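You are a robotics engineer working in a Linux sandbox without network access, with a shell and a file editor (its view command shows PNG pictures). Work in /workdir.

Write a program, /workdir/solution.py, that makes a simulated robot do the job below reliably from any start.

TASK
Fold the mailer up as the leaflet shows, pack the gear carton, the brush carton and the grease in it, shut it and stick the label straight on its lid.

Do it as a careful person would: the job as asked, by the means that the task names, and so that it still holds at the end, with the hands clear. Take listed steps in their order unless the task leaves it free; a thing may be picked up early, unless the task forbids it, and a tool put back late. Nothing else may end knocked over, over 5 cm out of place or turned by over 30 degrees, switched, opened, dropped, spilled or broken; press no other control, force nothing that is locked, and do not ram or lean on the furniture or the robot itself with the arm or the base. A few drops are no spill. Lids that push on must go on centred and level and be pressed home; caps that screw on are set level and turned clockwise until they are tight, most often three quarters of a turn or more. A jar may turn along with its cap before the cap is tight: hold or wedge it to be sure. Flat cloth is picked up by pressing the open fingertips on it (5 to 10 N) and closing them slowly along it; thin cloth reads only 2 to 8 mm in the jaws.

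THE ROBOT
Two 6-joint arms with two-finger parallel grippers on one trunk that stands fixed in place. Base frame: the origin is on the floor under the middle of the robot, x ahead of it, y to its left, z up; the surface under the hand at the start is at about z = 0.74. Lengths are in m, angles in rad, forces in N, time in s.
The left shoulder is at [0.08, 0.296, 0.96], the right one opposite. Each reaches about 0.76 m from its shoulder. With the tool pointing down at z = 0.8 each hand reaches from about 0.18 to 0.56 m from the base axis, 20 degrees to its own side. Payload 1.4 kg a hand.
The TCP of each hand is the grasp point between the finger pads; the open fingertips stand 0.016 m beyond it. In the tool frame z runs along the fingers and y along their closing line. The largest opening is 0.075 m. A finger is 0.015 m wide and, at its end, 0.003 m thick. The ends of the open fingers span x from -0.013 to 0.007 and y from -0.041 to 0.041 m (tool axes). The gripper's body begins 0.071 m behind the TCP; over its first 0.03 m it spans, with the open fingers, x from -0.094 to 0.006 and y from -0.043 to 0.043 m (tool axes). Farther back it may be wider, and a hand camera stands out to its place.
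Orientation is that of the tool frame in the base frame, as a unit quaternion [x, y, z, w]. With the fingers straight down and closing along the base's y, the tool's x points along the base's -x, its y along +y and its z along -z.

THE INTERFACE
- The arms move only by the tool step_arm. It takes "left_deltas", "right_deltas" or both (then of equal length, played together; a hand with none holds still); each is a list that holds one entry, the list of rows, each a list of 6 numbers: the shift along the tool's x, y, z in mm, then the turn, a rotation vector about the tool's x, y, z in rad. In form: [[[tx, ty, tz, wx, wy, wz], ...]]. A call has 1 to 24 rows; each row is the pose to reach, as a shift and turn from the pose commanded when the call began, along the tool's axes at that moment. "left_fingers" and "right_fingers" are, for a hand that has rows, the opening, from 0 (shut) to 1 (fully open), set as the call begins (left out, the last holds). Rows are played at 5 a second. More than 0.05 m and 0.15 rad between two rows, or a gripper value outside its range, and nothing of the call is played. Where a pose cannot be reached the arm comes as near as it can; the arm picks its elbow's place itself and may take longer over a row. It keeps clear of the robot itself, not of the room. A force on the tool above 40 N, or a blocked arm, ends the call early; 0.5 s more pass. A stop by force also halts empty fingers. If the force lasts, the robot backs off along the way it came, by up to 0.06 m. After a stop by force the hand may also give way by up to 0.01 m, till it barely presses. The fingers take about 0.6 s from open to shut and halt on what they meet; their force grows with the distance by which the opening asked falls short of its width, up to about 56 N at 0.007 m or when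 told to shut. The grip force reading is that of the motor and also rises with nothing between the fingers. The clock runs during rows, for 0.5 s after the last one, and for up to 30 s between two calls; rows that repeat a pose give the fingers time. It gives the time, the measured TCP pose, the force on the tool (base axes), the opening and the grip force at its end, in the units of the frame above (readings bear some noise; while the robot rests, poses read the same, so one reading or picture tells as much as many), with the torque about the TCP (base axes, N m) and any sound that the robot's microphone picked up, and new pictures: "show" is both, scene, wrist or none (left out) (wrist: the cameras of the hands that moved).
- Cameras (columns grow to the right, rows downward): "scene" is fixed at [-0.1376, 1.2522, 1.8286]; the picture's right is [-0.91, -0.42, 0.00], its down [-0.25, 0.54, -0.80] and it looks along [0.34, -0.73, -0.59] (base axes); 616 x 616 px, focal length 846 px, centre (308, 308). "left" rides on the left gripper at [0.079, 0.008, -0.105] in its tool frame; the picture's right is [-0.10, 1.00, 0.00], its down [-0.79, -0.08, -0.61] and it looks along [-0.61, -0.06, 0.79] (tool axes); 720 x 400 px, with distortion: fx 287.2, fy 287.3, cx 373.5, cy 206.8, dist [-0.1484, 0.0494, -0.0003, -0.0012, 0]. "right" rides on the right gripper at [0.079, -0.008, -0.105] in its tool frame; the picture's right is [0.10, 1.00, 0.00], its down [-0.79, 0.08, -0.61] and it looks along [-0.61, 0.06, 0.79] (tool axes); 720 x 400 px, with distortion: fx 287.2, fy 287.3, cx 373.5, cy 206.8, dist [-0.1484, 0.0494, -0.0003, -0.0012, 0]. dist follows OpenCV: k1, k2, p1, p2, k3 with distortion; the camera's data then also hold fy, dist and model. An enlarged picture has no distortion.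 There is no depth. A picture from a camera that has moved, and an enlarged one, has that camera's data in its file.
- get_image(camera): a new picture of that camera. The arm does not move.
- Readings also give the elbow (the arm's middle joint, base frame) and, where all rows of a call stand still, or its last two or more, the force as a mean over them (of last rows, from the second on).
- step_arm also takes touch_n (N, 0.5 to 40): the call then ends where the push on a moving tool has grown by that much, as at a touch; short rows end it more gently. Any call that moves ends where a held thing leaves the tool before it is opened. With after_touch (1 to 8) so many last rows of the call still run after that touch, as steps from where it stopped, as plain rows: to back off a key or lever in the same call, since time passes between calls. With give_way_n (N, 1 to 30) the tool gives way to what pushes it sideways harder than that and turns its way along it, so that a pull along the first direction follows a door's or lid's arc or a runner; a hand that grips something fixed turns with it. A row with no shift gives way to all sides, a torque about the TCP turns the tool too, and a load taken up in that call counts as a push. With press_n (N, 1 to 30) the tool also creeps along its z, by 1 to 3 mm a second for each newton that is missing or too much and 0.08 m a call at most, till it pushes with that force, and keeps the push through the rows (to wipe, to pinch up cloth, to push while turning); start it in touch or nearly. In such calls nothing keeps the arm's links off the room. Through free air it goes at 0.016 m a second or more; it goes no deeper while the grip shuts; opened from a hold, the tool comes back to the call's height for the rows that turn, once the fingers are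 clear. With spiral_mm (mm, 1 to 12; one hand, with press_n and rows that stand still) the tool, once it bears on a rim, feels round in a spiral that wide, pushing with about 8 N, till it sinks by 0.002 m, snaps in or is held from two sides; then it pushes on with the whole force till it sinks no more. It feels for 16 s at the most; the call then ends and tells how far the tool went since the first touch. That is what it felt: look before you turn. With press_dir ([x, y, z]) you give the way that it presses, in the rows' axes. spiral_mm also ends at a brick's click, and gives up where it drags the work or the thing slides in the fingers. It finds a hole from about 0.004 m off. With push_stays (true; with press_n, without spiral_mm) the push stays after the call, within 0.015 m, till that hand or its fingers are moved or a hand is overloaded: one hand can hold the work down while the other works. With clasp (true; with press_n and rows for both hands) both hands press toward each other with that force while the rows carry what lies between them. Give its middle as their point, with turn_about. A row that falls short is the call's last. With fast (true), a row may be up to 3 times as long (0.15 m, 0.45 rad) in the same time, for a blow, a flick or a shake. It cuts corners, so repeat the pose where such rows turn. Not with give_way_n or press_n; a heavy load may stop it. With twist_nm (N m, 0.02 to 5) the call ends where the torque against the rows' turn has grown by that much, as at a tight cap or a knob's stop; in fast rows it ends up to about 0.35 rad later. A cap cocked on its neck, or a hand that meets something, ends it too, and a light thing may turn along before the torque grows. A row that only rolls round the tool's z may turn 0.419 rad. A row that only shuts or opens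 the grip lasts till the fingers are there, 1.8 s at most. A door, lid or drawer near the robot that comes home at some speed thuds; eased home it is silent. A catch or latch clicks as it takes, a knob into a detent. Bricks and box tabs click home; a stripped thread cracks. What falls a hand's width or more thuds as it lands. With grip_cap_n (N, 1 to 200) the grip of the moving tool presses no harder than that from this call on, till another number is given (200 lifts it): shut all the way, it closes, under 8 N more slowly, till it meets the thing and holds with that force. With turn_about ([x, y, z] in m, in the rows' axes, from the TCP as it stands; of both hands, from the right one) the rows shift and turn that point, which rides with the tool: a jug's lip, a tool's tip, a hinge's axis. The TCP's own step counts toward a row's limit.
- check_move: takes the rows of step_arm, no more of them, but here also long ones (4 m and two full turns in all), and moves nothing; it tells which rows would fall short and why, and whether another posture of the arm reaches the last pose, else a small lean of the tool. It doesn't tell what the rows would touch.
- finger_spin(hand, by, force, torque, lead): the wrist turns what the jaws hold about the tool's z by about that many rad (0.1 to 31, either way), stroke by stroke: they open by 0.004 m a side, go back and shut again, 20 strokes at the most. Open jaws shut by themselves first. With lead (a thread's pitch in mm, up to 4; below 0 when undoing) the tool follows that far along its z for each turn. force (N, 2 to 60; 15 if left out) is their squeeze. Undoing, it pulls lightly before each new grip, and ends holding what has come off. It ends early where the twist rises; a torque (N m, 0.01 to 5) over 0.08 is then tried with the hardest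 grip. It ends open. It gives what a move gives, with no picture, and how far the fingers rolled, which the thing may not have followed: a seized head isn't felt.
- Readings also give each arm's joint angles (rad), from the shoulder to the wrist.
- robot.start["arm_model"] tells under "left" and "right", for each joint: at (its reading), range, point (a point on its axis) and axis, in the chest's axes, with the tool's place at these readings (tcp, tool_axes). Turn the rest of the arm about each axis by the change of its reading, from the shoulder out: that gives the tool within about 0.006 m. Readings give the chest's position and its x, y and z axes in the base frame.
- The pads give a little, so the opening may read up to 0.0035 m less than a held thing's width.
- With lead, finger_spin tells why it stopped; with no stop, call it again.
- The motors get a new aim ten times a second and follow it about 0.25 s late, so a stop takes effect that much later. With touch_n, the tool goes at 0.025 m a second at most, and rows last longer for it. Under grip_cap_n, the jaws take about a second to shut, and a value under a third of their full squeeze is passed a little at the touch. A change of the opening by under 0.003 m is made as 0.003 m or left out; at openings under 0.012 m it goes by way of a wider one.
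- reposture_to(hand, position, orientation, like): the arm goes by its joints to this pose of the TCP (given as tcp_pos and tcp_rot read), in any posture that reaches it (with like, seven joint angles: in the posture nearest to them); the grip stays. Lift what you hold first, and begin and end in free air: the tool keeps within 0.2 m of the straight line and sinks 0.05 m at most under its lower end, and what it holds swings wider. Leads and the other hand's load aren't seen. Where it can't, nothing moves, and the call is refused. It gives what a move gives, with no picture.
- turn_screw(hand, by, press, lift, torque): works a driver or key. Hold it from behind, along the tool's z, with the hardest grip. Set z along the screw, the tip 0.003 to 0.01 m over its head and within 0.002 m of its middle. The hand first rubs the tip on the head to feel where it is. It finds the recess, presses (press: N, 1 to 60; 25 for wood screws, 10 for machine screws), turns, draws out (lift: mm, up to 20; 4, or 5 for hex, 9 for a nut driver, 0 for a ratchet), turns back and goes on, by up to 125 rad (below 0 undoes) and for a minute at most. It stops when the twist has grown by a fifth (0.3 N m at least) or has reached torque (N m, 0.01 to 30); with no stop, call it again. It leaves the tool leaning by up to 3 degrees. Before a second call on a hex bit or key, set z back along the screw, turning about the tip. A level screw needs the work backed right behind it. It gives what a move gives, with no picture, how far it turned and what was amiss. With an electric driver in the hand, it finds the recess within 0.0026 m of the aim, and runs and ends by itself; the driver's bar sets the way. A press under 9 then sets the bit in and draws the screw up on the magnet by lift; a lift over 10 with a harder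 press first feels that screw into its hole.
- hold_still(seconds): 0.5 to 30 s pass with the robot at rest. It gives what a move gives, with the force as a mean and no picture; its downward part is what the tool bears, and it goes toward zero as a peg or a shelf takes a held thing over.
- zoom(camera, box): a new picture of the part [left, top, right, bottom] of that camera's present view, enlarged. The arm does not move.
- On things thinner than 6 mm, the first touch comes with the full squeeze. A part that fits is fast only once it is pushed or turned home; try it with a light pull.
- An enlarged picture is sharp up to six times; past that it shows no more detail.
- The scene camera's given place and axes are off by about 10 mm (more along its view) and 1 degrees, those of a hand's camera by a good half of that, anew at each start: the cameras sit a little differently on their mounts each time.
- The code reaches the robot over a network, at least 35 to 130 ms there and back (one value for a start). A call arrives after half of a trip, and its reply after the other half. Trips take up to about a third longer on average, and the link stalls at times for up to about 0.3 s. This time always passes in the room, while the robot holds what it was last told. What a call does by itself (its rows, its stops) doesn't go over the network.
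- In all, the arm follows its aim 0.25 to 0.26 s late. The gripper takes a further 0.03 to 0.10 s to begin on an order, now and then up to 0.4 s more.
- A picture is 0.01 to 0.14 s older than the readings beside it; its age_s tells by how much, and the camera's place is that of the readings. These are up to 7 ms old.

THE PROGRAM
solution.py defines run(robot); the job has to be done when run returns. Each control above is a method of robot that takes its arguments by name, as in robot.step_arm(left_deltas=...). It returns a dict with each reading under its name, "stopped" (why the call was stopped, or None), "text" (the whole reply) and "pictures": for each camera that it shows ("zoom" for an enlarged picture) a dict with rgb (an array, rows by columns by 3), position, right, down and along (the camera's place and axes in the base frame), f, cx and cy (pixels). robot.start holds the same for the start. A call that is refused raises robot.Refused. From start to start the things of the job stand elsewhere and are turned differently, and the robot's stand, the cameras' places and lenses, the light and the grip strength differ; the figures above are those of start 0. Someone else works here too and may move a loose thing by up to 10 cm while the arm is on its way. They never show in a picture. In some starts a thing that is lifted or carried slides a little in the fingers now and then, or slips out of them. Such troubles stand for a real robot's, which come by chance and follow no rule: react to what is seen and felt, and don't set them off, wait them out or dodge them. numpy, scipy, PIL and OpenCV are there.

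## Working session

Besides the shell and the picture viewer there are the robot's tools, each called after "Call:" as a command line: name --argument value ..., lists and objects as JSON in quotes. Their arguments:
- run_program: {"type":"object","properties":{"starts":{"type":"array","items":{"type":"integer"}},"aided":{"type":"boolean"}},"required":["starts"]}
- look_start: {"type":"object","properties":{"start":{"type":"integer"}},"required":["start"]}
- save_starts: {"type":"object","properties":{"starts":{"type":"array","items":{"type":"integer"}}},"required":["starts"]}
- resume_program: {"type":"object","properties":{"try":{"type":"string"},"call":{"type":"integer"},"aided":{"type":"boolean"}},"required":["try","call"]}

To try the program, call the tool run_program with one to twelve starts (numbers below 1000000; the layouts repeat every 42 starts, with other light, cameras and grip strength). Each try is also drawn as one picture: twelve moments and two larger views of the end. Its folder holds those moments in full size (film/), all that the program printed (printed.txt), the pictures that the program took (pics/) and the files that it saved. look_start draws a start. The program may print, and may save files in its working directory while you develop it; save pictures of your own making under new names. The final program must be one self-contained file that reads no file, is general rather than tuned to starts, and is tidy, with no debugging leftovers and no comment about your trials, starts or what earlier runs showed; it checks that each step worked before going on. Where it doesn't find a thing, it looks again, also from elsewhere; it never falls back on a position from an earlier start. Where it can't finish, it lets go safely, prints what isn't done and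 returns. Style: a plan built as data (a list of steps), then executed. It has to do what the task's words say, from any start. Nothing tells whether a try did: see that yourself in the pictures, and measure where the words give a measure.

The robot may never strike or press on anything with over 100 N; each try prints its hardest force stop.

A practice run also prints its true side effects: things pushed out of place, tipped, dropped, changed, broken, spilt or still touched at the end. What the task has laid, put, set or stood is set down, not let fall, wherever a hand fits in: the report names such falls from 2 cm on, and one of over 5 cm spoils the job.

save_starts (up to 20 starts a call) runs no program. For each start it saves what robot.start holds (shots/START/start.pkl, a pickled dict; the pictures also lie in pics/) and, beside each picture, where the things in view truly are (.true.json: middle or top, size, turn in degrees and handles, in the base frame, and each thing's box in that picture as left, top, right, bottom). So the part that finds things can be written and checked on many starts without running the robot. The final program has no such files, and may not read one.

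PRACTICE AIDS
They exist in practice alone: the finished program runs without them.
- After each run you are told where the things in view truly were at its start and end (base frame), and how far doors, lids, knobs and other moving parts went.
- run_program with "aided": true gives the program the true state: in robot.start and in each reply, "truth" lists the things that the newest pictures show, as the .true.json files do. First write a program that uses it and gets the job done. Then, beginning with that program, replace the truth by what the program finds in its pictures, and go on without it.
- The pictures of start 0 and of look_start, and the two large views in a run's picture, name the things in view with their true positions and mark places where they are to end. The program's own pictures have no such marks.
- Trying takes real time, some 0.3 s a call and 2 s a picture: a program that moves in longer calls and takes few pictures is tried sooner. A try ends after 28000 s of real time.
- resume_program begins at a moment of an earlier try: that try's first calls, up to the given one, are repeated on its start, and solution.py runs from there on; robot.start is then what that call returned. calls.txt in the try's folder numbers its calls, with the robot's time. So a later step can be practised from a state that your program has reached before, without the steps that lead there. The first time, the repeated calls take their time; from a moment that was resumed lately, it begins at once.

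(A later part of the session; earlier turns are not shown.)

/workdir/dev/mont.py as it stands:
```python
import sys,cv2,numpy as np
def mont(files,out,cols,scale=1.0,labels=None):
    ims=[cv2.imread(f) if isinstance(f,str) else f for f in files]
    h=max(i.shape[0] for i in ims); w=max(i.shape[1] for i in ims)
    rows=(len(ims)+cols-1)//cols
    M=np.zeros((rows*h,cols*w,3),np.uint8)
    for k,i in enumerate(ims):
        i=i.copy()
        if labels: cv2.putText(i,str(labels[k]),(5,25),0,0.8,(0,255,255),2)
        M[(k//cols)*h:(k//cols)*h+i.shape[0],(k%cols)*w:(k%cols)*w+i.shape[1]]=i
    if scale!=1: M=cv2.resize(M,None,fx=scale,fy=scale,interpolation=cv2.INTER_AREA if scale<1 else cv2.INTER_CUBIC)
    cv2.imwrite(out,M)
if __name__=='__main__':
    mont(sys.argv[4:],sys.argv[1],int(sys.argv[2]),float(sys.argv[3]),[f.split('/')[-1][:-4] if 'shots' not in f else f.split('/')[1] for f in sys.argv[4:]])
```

```bash
cd /workdir; ls; ls src dev; wc -l src/* dev/*; cat src/a_math.py src/b_card.py
```

```text
__pycache__
dev
pics
runs
shots
solution.py
src
start0
v
dev:
base0.py
bot1.py
build.sh
cache
cal1.pkl
calx.pkl
dry.py
e1.py
e2.py
geo.py
harness.py
k0.py
last.sh
lib.py
lib0.py
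mont.py
outl.py
rect.py
survey.py
t1.py
t2.py
t3.py
t4.py
t5.py
t6.py
t7.py
truth.py
vis0.py

src:
a_math.py
b_card.py
c_view.py
d_arm.py
e_calib.py
    108 src/a_math.py
    102 src/b_card.py
    153 src/c_view.py
    268 src/d_arm.py
    114 src/e_calib.py
     30 dev/base0.py
     38 dev/bot1.py
      3 dev/build.sh
      0 dev/cache
    604 dev/cal1.pkl
     17 dev/calx.pkl
     37 dev/dry.py
     21 dev/e1.py
     16 dev/e2.py
     18 dev/geo.py
     65 dev/harness.py
     37 dev/k0.py
      4 dev/last.sh
      6 dev/lib.py
     26 dev/lib0.py
     14 dev/mont.py
     13 dev/outl.py
     24 dev/rect.py
     10 dev/survey.py
     13 dev/t1.py
     24 dev/t2.py
     84 dev/t3.py
     10 dev/t4.py
     14 dev/t5.py
     15 dev/t6.py
     20 dev/t7.py
     26 dev/truth.py
     96 dev/vis0.py
   2030 total
import time

import cv2
import numpy as np
from scipy.spatial.transform import Rotation

MM = 1e-3
HANDS = ("left", "right")
UP = np.array([0.0, 0.0, 1.0])
BENCH = 0.74


# ---------------------------------------------------------------- poses

def turn(vector):
    """Rotation matrix of a rotation vector."""
    return cv2.Rodrigues(np.asarray(vector, float))[0]


def rotvec(matrix):
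    return Rotation.from_matrix(matrix).as_rotvec()


def pose(position=(0, 0, 0), rotation=None):
    out = np.eye(4)
    out[:3, 3] = position
    if rotation is not None:
        out[:3, :3] = rotation
    return out


def inverse(frame):
    return pose(-frame[:3, :3].T @ frame[:3, 3], frame[:3, :3].T)


def apply(frame, points):
    return np.asarray(points, float) @ frame[:3, :3].T + frame[:3, 3]


def nudge(six):
    """Pose made of a shift and a rotation vector."""
    return pose(six[:3], turn(six[3:]))


def twist(frame):
    return np.r_[frame[:3, 3], rotvec(frame[:3, :3])]


def hinge(point, axis, angle):
    rotation = turn(np.asarray(axis, float) * angle)
    return pose(point - rotation @ point, rotation)


def blend(a, b, share):
    step = rotvec(a[:3, :3].T @ b[:3, :3])
    return pose(a[:3, 3] + share * (b[:3, 3] - a[:3, 3]), a[:3, :3] @ turn(step * share))


def unit(vector):
    vector = np.asarray(vector, float)
    return vector / np.linalg.norm(vector, axis=-1, keepdims=True)


def flat_pose(x, y, yaw, z=0.0):
    return pose([x, y, z], turn(UP * yaw))


def heading(frame):
    return np.arctan2(frame[1, 0], frame[0, 0])


def wrap(angle, period=2 * np.pi):
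    return (angle + period / 2) % period - period / 2


class Chain:
    """Kinematics of one arm in the base frame."""

    def __init__(self, model, chest):
        self.used = [k for k, axis in enumerate(model["axis"]) if np.any(axis)]
        self.axis = unit(np.array(model["axis"])[self.used] @ chest[:3, :3].T)
        self.point = apply(chest, np.array(model["point"])[self.used])
        self.at = np.array(model["at"])[self.used]
        self.low, self.high = np.array(model["range"])[self.used].T
        u, _, vt = np.linalg.svd(np.array(model["tool_axes"]).T)
        self.tool = chest @ pose(model["tcp"], u @ vt)

    def forward(self, q):
        """Tool pose, and a point on and the direction of each joint's axis."""
        frame, points, axes = np.eye(4), [], []
        for point, axis, angle in zip(self.point, self.axis, q - self.at):
            points.append(apply(frame, point))
            axes.append(frame[:3, :3] @ axis)
            frame = frame @ hinge(point, axis, angle)
        return frame @ self.tool, np.array(points), np.array(axes)

    def solve(self, target, q):
        """Joint angles near q for a tool pose, and their distance from the joints' ends."""
        q = np.array(q, float)
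        for _ in range(40):
            tool, points, axes = self.forward(q)
            error = np.r_[target[:3, 3] - tool[:3, 3], 0.2 * rotvec(target[:3, :3] @ tool[:3, :3].T)]
            if np.linalg.norm(error) < 2e-5:
                return q, min((q - self.low).min(), (self.high - q).min())
            jacobian = np.vstack([np.cross(axes, tool[:3, 3] - points).T, 0.2 * axes.T])
            step = np.linalg.solve(jacobian.T @ jacobian + 1e-5 * np.eye(6), jacobian.T @ error)
            q += step * min(1.0, 0.4 / np.abs(step).max())
        return q, -1.0


# ---------------------------------------------------------------- the mailer's cutting pattern
# Box frame: x to the box's right, y from its front to its back, z up, origin in the middle of the floor panel.

CARD = 2.8 * MM
HALF_LENGTH, HALF_DEPTH, WALL = 93.2, 56.5, 58.0


def _mirror(points, sx=1, sy=1):
    points = [(sx * x, sy * y) for x, y in points]
    return points if sx * sy > 0 else points[::-1]


def _symmetric(right_half):
    return right_half + _mirror(right_half, sx=-1)


def _pattern():
    """name: (parent, point on the crease, crease axis, outline), in mm, outlines anticlockwise."""
    notch = [(9.3 * np.sin(a), -113.9 + 9.3 * np.cos(a)) for a in np.linspace(0.15, np.pi / 2, 5)]
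    ear = [(90, 59.4), (136.8, 59.4), (141, 63.6), (141, 96.4), (116.6, 110.3), (90, 112)]
    outer = [(93.2, -56.5), (97.5, -57.5), (151.3, -57.5), (151.3, 57.5), (97.5, 57.5), (93.2, 56.5)]
    top = [(151.3, -53.5), (158.1, -53.2), (158.1, 53.2), (151.3, 53.5)]
    tabs = [(212.3, -50.5), (212.3, -40.2), (215.2, -38.5), (215.2, -20.5), (212.3, -18.6)]
    inner = [(158.1, -53.2)] + tabs + _mirror(tabs, sy=-1) + [(158.1, 53.2)]
    wing = [(82.2, 117.1), (89.2, 118.2), (97.9, 122), (106.3, 128.4), (114.5, 137.8), (122.6, 149.2),
            (130.5, 163.1), (130.5, 199.9), (82.2, 217.3)]
    tuck = [(77.2, 224.2), (77.2, 253.2), (75.8, 261.9), (70.8, 269.4), (63.7, 274.1), (54.5, 275.5)]
    panels = {
        "floor": (None, None, None, _symmetric([(93.2, -56.5), (93.2, 56.5)])),
        "front": ("floor", (0, -56.5), (-1, 0), _symmetric(notch + [(90, -113.9), (90, -56.5)])),
        "back": ("floor", (0, 56.5), (1, 0), _symmetric([(90, 56.5), (90, 114.5)])),
        "lid": ("back", (0, 114.5), (1, 0), _symmetric([(82.2, 114.5), (82.2, 224.2)])),
        "tuck": ("lid", (0, 224.2), (1, 0), _symmetric(tuck)),
    }
    for s, side in ((1, "right"), (-1, "left")):
        axis = (0, -s)
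        panels[side + " front ear"] = ("front", (90 * s, 0), axis, _mirror(ear, s, -1))
        panels[side + " back ear"] = ("back", (90 * s, 0), axis, _mirror(ear, s))
        panels[side + " outer"] = ("floor", (93.2 * s, 0), axis, _mirror(outer, s))
        panels[side + " top"] = (side + " outer", (151.3 * s, 0), axis, _mirror(top, s))
        panels[side + " inner"] = (side + " top", (158.1 * s, 0), axis, _mirror(inner, s))
        panels[side + " wing"] = ("lid", (82.2 * s, 0), axis, _mirror(wing, s))
    return panels


PANELS = _pattern()
CREASES = [name for name in PANELS if name != "floor"]
SLOTS = [_mirror([(83.8, 17.8), (88.3, 17.8), (88.3, 41.3), (83.8, 41.3)], sx, sy)
         for sx in (1, -1) for sy in (1, -1)]


def panel_frames(angles):
    """For crease angles in degrees: each panel's map from the flat pattern to the box frame."""
    frames = {"floor": np.eye(4)}
    for name in CREASES:
        parent, point, axis, _ = PANELS[name]
        fold = hinge(np.r_[point, 0] * MM, np.r_[axis, 0], np.radians(angles.get(name, 0.0)))
        frames[name] = frames[parent] @ fold
    return frames


def _inside(outline, points):
    """Which of these 2-D points lie within the polygon."""
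    a = np.asarray(outline, float)
    b = np.roll(a, -1, 0)
    x, y = points[:, :1], points[:, 1:2]
    rise = np.where(b[:, 1] == a[:, 1], 1e-9, b[:, 1] - a[:, 1])
    crossing = ((a[:, 1] > y) != (b[:, 1] > y)) & (x < a[:, 0] + (y - a[:, 1]) * (b[:, 0] - a[:, 0]) / rise)
    return crossing.sum(1) % 2 == 1


def _edge_samples(outline, spacing):
    """Points along a polygon and their outward normals."""
    a = np.asarray(outline, float)
    points, normals = [], []
    for p, q in zip(a, np.roll(a, -1, 0)):
        count = int(np.linalg.norm(q - p) / spacing)
        for k in range(count):
            points.append(p + (q - p) * (k + 0.5) / count)
            normals.append(unit([q[1] - p[1], p[0] - q[0]]))
    return np.reshape(points, (-1, 2)), np.reshape(normals, (-1, 2))


def _blank_rim(spacing=4.0):
    """The flat blank's free edges, slots included, on its upper face."""
    points, normals = [], []
    for *_, outline in PANELS.values():
        p, n = _edge_samples(outline, spacing)
        free = ~np.any([_inside(other[3], p + gap * n) for other in PANELS.values() for gap in (1, 4, 7)], 0)
        points.append(p[free])
        normals.append(n[free])
    for slot in SLOTS:
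        p, n = _edge_samples(slot, spacing)
        points.append(p)
        normals.append(-n)
    points, normals = np.vstack(points), np.vstack(normals)
    return np.c_[points * MM, np.full(len(points), CARD / 2)], np.c_[normals, np.zeros(len(points))]


RIM_POINTS, RIM_NORMALS = _blank_rim()wc: dev/cache: Is a directory
```

```bash
cd /workdir; cat src/d_arm.py; cat dev/harness.py dev/build.sh dev/e1.py dev/last.sh
```

```text
# ---------------------------------------------------------------- the arms and their errors
# The motors' readings miss the real hand by millimetres and degrees. Each arm gets a model of that:
# joint offsets, sag, small shifts of each joint's axis and of the camera, fitted to pictures of the blank.

TIP = pose([-0.001, 0, 0.016])
DEG = np.pi / 180
ERROR_MEAN = np.r_[np.zeros(6), np.array([0, 0.03, 0.015, 0.28, 0.46, 0]) * DEG,
                   0, 0, -0.002, 0, -0.85 * DEG, 0, np.zeros(36)]
ERROR_SPREAD = np.r_[0.01, 0.01, 0.012, 0.06, 0.035, 0.045, np.array([1e-3, 0.02, 0.02, 0.06, 0.08, 1e-3]) * DEG,
                     0.014, 0.005, 0.003, 0.004, 0.005, 0.01,
                     np.ravel([[shift * MM] * 3 + [6e-4] * 3 for shift in (0.3, 1.8, 2.2, 0.5, 0.6)]),
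                     [0.0045] * 3, [0.004] * 3]
PLAY = np.array([0, 0, 0, 0.1, 0.07, 0]) * DEG
STIFFNESS = np.array([80.0, 80, 80, 10, 10, 10])
FRICTION = np.array([0.13, 0.23, 0.18, 0.1, 0.25, 0.18]) * DEG
NO_PUSH = np.zeros(3)


class Failed(Exception):
    """A step did not work out."""


class Arm:
    def __init__(self, name, start):
        self.name = name
        self.side = 1 if name == "left" else -1
        chest = pose(start["chest position"], turn(rotvec(np.array(start["chest axes"]).T)))
        self.chain = Chain(start["arm_model"][name], chest)
        self.real = Chain(start["arm_model"][name], chest)
        self.take_reading(start)
        self.mount = inverse(self.read) @ View(start["pictures"][name]).frame
        self.set_errors(ERROR_MEAN.copy())
        self.resync()

    def take_reading(self, reply):
        rotation = Rotation.from_quat(reply[self.name + "_tcp_rot"]).as_matrix()
        self.read = pose(reply[self.name + "_tcp_pos"], rotation)
        self.q = self.chain.solve(self.read, np.array(reply[self.name + "_joint angles"])[self.chain.used])[0]
        self.width = reply[self.name + "_gripper_width"]

    def resync(self):
        """Take the present pose for the commanded one."""
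        self.command, self.q_command, self.q_aim, self.lead = self.read, self.q, self.q, np.zeros(6)
        self.aim, self.push = self.tip, NO_PUSH

    def set_errors(self, errors):
        self.errors = errors
        frame = np.eye(4)
        for k, (point, axis) in enumerate(zip(self.chain.point, self.chain.axis)):
            frame = frame @ pose(point) @ nudge(errors[12 + 6 * k:18 + 6 * k]) @ pose(-point)
            self.real.point[k], self.real.axis[k] = apply(frame, point), frame[:3, :3] @ axis
            frame = frame @ hinge(point, axis, errors[k])
        self.real.tool = frame @ self.chain.tool @ TIP
        self.camera = inverse(TIP) @ self.mount @ nudge(errors[-6:])

    def weight_torques(self, q):
        tool, points, axes = self.chain.forward(q)
        centres = [(points[k] + points[k + 1]) / 2 for k in (1, 2, 3)] + [points[5], apply(tool, [-0.04, 0, -0.1])]
        torques = np.zeros(6)
        for k, (centre, mass) in enumerate(zip(centres, (1.2, 1.0, 0.45, 0.4, 0.7)), 2):
            lever = centre - points[:k]
            torques[:k] -= 9.81 * mass * (axes[:k, 0] * lever[:, 1] - axes[:k, 1] * lever[:, 0])
        return torques

    def sag(self, q):
        torques = self.weight_torques(q)
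        return self.errors[6:12] * torques + PLAY * np.tanh(torques / 0.05)

    def tip_at(self, q):
        """Real pose of the fingertips' middle for these joint readings."""
        return self.real.forward(q + self.sag(q))[0]

    @property
    def strain(self):
        """The joints' torques against what the hand touches."""
        return STIFFNESS * (self.q_command - self.lead - self.q)

    @property
    def tip(self):
        return self.tip_at(self.q - self.errors[6:12] * self.strain)

    def levers(self, q):
        """Joint torques for each newton at the fingertips."""
        tool, points, axes = self.chain.forward(q)
        return np.cross(axes, apply(tool, TIP[:3, 3]) - points)

    @property
    def force(self):
        """The force with which the fingertips push, from the joints' give."""
        weights = 1 / (STIFFNESS * FRICTION.clip(0.2 * DEG))
        return np.linalg.lstsq(self.levers(self.q) * weights[:, None], self.strain * weights, rcond=None)[0]

    def joints_for(self, tip, near):
        """Joint readings that bring the real fingertips to this pose, and their margin to the joints' ends."""
        q, margin = self.real.solve(tip, near)
        return q - self.sag(q), margin

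    def order(self, q, push):
        """The tool pose to command next, leading the joints by their friction and by their give under the push."""
        self.lead = np.clip(self.lead + 2 * (q - self.q_aim), -FRICTION, FRICTION)
        self.q_aim, self.aim, self.push = q, self.tip_at(q), push
        self.q_command = q + self.lead + (1 / STIFFNESS + self.errors[6:12]) * (self.levers(q) @ push)
        self.command = self.chain.forward(self.q_command)[0]
        return self.command

    def camera_model(self, q):
        """The real camera pose, with its derivatives (in its own axes) by the errors and by the joints."""
        tip, points, axes = self.real.forward(q + self.sag(q))
        frame = tip @ self.camera
        back, lever = frame[:3, :3].T, frame[:3, 3] - points
        joints = np.vstack([back @ np.cross(axes, lever).T, back @ axes.T])
        columns = [joints, joints * self.weight_torques(q)]
        link = np.eye(3)
        for k in range(6):
            columns.append(np.block([[back @ link, back @ np.cross(link.T, lever[k]).T],
                                     [np.zeros((3, 3)), back @ link]]))
            link = turn(axes[k] * (q[k] - self.chain.at[k] + self.errors[k])) @ link
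        return frame, np.hstack(columns + [np.eye(6)]), joints


class Survey:
    """Fits both arms' errors, the scene camera's pose and the blank's places to all sightings of the flat blank."""

    def __init__(self, arms, scene_frame):
        self.arms, self.given = arms, scene_frame
        self.scene_error = np.zeros(6)
        self.places, self.sightings = [], []

    @property
    def scene(self):
        return self.given @ nudge(self.scene_error)

    def blank(self, index=-1):
        return flat_pose(*self.places[index], BENCH + CARD / 2)

    def new_place(self, frame):
        self.places.append(np.r_[frame[:2, 3], heading(frame)])

    def add(self, camera, in_box, covariance):
        q = self.arms[camera].q.copy() if camera in HANDS else None
        self.sightings.append((camera, q, len(self.places) - 1, in_box, covariance))

    def solve(self, rounds=3):
        n = len(ERROR_MEAN)
        slots = {"left": slice(0, n), "right": slice(n, 2 * n), "scene": slice(2 * n, 2 * n + 6)}
        spread = np.r_[ERROR_SPREAD, ERROR_SPREAD, [0.01] * 3, [0.012] * 3, np.ones(3 * len(self.places))]
        for _ in range(rounds):
            x = np.r_[self.arms["left"].errors, self.arms["right"].errors, self.scene_error, np.ravel(self.places)]
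            normal = np.diag(spread ** -2)
            pull = normal @ (np.r_[ERROR_MEAN, ERROR_MEAN, np.zeros(6), np.ravel(self.places)] - x)
            for camera, q, place, in_box, covariance in self.sightings:
                jacobian = np.zeros((6, len(x)))
                noise = covariance + np.diag([3e-4] * 3 + [6e-4] * 3) ** 2
                if camera == "scene":
                    frame, jacobian[:, slots[camera]] = self.scene, np.eye(6)
                else:
                    frame, jacobian[:, slots[camera]], joints = self.arms[camera].camera_model(q)
                    noise = noise + (joints * (np.array([1.6, 0.4, 0.1, 0.7, 0.4, 0.3]) * 1e-3) ** 2) @ joints.T
                blank, back = self.blank(place), frame[:3, :3].T
                first = 2 * n + 6 + 3 * place
                jacobian[:3, first:first + 2] = -back[:, :2]
                jacobian[:, first + 2] = -np.r_[back @ np.cross(UP, frame[:3, 3] - blank[:3, 3]), back @ UP]
                error = twist(inverse(frame) @ blank @ in_box)
                weight = np.linalg.inv(noise)
                if len(self.sightings) > 8 and np.linalg.norm(error[:3]) < 0.015:
                    weight /= 1 + error @ weight @ error / 40
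                normal += jacobian.T @ weight @ jacobian
                pull += jacobian.T @ weight @ error
            x += np.linalg.solve(normal, pull)
            for name in HANDS:
                self.arms[name].set_errors(x[slots[name]])
            self.scene_error, self.places = x[slots["scene"]], list(x[2 * n + 6:].reshape(-1, 3))
        self.covariance = np.linalg.inv(normal)
        for arm in self.arms.values():
            arm.aim = arm.tip_at(arm.q_aim)


def tool_axes(facing, lean=0.0, towards=0.0):
    """Fingers down with the camera looking to the heading facing, then the tips leant out to a heading (degrees)."""
    upright = turn(UP * facing * DEG) @ np.diag([-1.0, 1.0, -1.0])
    return turn(np.array([np.sin(towards * DEG), -np.cos(towards * DEG), 0]) * lean * DEG) @ upright


def waypoints(path):
    """A path as a list of (pose, push)."""
    return [point if isinstance(point, tuple) else (point, NO_PUSH)
            for point in (path if isinstance(path, list) else [path])]


class Rig:
    """The robot, driven by real fingertip poses."""

    def __init__(self, robot):
        self.robot = robot
        self.arms = {name: Arm(name, robot.start) for name in HANDS}
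        self.reply = robot.start

    def note(self, reply):
        self.reply = reply
        for arm in self.arms.values():
            arm.take_reading(reply)
        return reply

    def look(self, camera):
        return View(self.robot.get_image(camera=camera)["pictures"][camera])

    def zoom(self, camera, box):
        return View(self.robot.zoom(camera=camera, box=[int(v) for v in box])["pictures"]["zoom"])

    def rows(self, paths, pace):
        """Each hand's joints and push, row by row; raises Failed where a row can't be reached."""
        paths = {name: waypoints(path) for name, path in paths.items()}
        last = {name: (self.arms[name].aim, self.arms[name].push) for name in paths}
        joints = {name: self.arms[name].q_aim for name in paths}
        rows = []
        for k in range(max(len(path) for path in paths.values())):
            goal = {name: path[min(k, len(path) - 1)] for name, path in paths.items()}
            count = 1
            for name in paths:
                step = twist(inverse(last[name][0]) @ goal[name][0])
                needs = (np.linalg.norm(step[:3]) / pace, np.linalg.norm(step[3:]) / min(0.11, 10 * pace),
                         np.linalg.norm(goal[name][1] - last[name][1]) / 2.5)
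                count = max(count, int(np.ceil(max(needs) - 0.05)))
            for share in np.arange(1, count + 1) / count:
                row = {}
                for name in paths:
                    (a, push_a), (b, push_b) = last[name], goal[name]
                    joints[name], margin = self.arms[name].joints_for(blend(a, b, share), joints[name])
                    if margin < 0.03:
                        raise Failed(f"the {name} hand can't reach {np.round(b[:3, 3], 3)}")
                    row[name] = joints[name], push_a + share * (push_b - push_a)
                rows.append(row)
            last = goal
        return rows

    def move(self, paths, pace=0.03, fingers=None, rest=1, **options):
        """Follow lists of fingertip poses, each with a push if need be, at pace metres a row."""
        rows = self.rows(paths, pace)
        rows += [rows[-1]] * rest
        for name, width in (fingers or {}).items():
            options[name + "_fingers"] = float(np.clip(width / 0.075, 0, 1))
        size = int(np.ceil(len(rows) / np.ceil(len(rows) / 24)))
        for first in range(0, len(rows), size):
            for name in paths:
                arm = self.arms[name]
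                origin = inverse(arm.command)
                deltas = [twist(origin @ arm.order(*row[name])) for row in rows[first:first + size]]
                options[name + "_deltas"] = [np.round(np.array(deltas) / [MM, MM, MM, 1, 1, 1], 5).tolist()]
            reply = self.note(self.robot.step_arm(**options))
            if reply["stopped"] or "out of reach" in reply["text"]:
                for name in paths:
                    self.arms[name].resync()
                raise Failed(reply["stopped"] or "a hand fell short of its path")
        return reply

    def wait(self, seconds):
        self.note(self.robot.hold_still(seconds=seconds))

    def settle(self, name, target, within=0.7 * MM, tries=4):
        """Bring a free hand onto the target in spite of the joints' friction."""
        arm = self.arms[name]
        for _ in range(tries):
            miss = target[:3, 3] - arm.tip[:3, 3]
            if np.linalg.norm(miss) < within:
                break
            self.move({name: pose(arm.aim[:3, 3] + miss, target[:3, :3])}, 0.004)


import sys,types,hashlib
def register():
    for nm in ('<run_path>','__main__','builtins_sol'):
        if nm=='__main__' and __name__=='__main__': continue
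        m=types.ModuleType(nm); m.__dict__.update(globals()); sys.modules[nm]=m
class Spy:
    def __init__(s,robot,n=0):
        s._r=robot; s.n=n; s.start=robot.start; s.Refused=robot.Refused; s.truth={}; s.log=[]; s.seen(robot.start)
    def seen(s,r):
        s.now={t['name']:t for t in r.get('truth',[])}; s.truth.update(s.now); s.t=r.get('t',getattr(s,'t',0))
    def __getattr__(s,name):
        def call(**kw):
            r=getattr(s._r,name)(**kw); s.n+=1; s.seen(r)
            s.log.append((s.n,name,{k:v for k,v in r.items() if k not in('pictures','text','truth')},{k:v for k,v in s.now.items()}))
            for line in r['text'].split('\n'):
                if 'sound' in line or 'heard' in line or 'click' in line or 'thud' in line or 'reach' in line: say('   >>',s.n,line[:150])
            return r
        return call
    def __reduce__(s): return (type(None),())
    def angles(s,*names):
        a={NAMES[k]:t['now'] for k,t in s.now.items() if k in NAMES}
        return ' '.join(f"{''.join(w[0] for w in k.split()) if ' ' in k else k}={v:.1f}" for k,v in a.items() if (k in names if names else abs(v)>0.6))
def say(*a):
    with open('log.txt','a') as f: print(*a,file=f)
def save(tag,spy,state):
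    register(); pickle.dump(state,open(f'ck_{spy.n}.pkl','wb')); say(f'## ck {tag} call {spy.n} t {spy.t}')
def load(path):
    register(); return pickle.load(open(path,'rb'))
def begin(robot):
    """calibrated rig, cached per start"""
    spy=Spy(robot); rig=Rig(spy)
    key='/workdir/dev/cache/'+hashlib.md5(np.array(robot.start['pictures']['scene']['position']).tobytes()).hexdigest()[:8]+'.pkl'
    if os.path.exists(key):
        survey=load(key)
        for h in HANDS: rig.arms[h].mount=survey.arms[h].mount; rig.arms[h].set_errors(survey.arms[h].errors); rig.arms[h].resync()
        survey.arms=rig.arms; park(rig)
    else:
        survey=first_survey(rig); park(rig); sight_blank(rig,survey,'scene'); survey.solve()
        if getattr(robot,'fake',0)==1: return spy,rig,survey
        for h in HANDS: calibrate(rig,survey,h,12); park(rig,[h])
        register(); pickle.dump(survey,open('cache_'+os.path.basename(key),'wb'))
    return spy,rig,survey
def scene_zoom(rig,survey,centre,size):
    v=View(rig.robot.start['pictures']['scene']) if not hasattr(survey,'sv') else survey.sv
    uv=v.project(np.array([centre]),survey.scene)[0]; h=v.f[0]*size/2/np.linalg.norm(survey.scene[:3,3]-centre)
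    h=max(h,52); uv=np.clip(uv,h,616-h)
    return rig.zoom('scene',[uv[0]-h,uv[1]-h,uv[0]+h,uv[1]+h])
def axes(facing,pitch=0,roll=0):
    """pitch: tips towards facing; roll: tips towards the left of facing"""
    return turn(UP*facing*DEG)@np.diag([-1.,1,-1])@turn([-roll*DEG,0,0])@turn([0,-pitch*DEG,0])
class Lab:
    def __init__(s,robot):
        s.spy,s.rig,s.survey=begin(robot); s.B=s.survey.blank(); s.L,s.R=s.rig.arms['left'],s.rig.arms['right']
    def at(s,x,y,z,facing,pitch=0,roll=0,off=0):
        return s.B@pose(np.array([x,y,z])*MM-[0,0,CARD/2],axes(facing+90,pitch,roll))@pose([0,-off*MM,0])
    def F(s,*f): return s.B[:3,:3]@np.array(f,float)
    def loc(s,a,off=0): return apply(inverse(s.B),apply(a.tip,[0,off*MM,0]))*1e3+[0,0,1.4]
    def rep(s,tag,a,off=0): say(tag,s.loc(a,off).round(1),'F',(s.B[:3,:3].T@a.force).round(1),s.spy.angles(),'| box',s.drift())
    def drift(s):
        if 'mailer' not in s.spy.now: return None
        T=inverse(s.B)@true_box(s.spy.now); return np.r_[T[:2,3]*1e3,heading(T)/DEG].round(1)
    def relook(s,cam):
        s.survey.new_place(s.B); ok=sight_blank(s.rig,s.survey,cam); s.survey.solve(); s.B=s.survey.blank(); say('relook',ok,s.drift())
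#!/bin/bash
cd /workdir; mkdir -p dev/cache; for f in runs/*/cache_*.pkl; do [ -f $f ] && mv $f dev/cache/${f##*cache_}; done
cat src/*.py dev/truth.py dev/harness.py $1 > solution.py; python3 -m py_compile solution.py

def run(robot):
    X=Lab(robot); spy,rig,L,R,at,F=X.spy,X.rig,X.L,X.R,X.at,X.F
    hold=lambda z: at(-45,45,z,-90,35)
    rig.move({'left':[hold(80),hold(10)]},fingers={'left':0.07})
    rig.move({'left':[hold(3),(hold(3),F(0,0,-18))]},0.006); X.rep('hold',L)
    W=20
    ang=lambda: spy.now.get('mailer front wall',{'now':-1})['now']
    first=True
    for pitch,roll,N,T in ((25,15,6,2),(0,15,6,2),(0,15,4,2),(0,5,6,2),(0,25,6,2),(0,15,9,2),(10,15,6,2),(0,0,6,2),(25,25,6,2),(25,5,6,2)):
        tip=lambda y,z: at(40,y,z,90,pitch,-roll,W/2)
        z0=6*np.sin(pitch*DEG)+2*np.sin(roll*DEG)
        rig.move({'right':[tip(-122,80 if first else 25),tip(-122,z0+3)]},fingers={'right':W*MM}); first=False
        rig.move({'right':[(tip(-120,z0),F(0,0,-3)),(tip(-114,z0),F(0,2,-3)),(tip(-114,z0),F(0,N,-3))]},0.003)
        out=[f'{pitch,roll,N,T} push',X.loc(R,W/2).round(1)[1:],(X.B[:3,:3].T@R.force).round(1)[1:]]
        for dz,t in ((0,0),(3,T/2),(7,T)):
            rig.move({'right':(tip(-114,z0+dz),F(0,N,t))},0.002); out+=['|',X.loc(R,W/2).round(1)[1:],(X.B[:3,:3].T@R.force).round(1)[1:],ang()]
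            if X.loc(R,W/2)[1]>-105: break
        say(*out)
        rig.move({'right':[tip(-114,15),tip(-122,25)]},0.01)
    X.rep('end',R)
#!/bin/bash
# show log of newest run (or given number) and montage its pictures
cd /workdir; d=$(ls -d runs/${1:-*}* | tail -1); echo $d; cat $d/log.txt | tail -${2:-80}; tail -5 $d/printed.txt
f=$(ls $d/pics/*.png | grep -v 000_ | tail -${3:-6}); [ -n "$f" ] && python3 dev/mont.py v/m1.png 2 ${4:-0.8} $f
```

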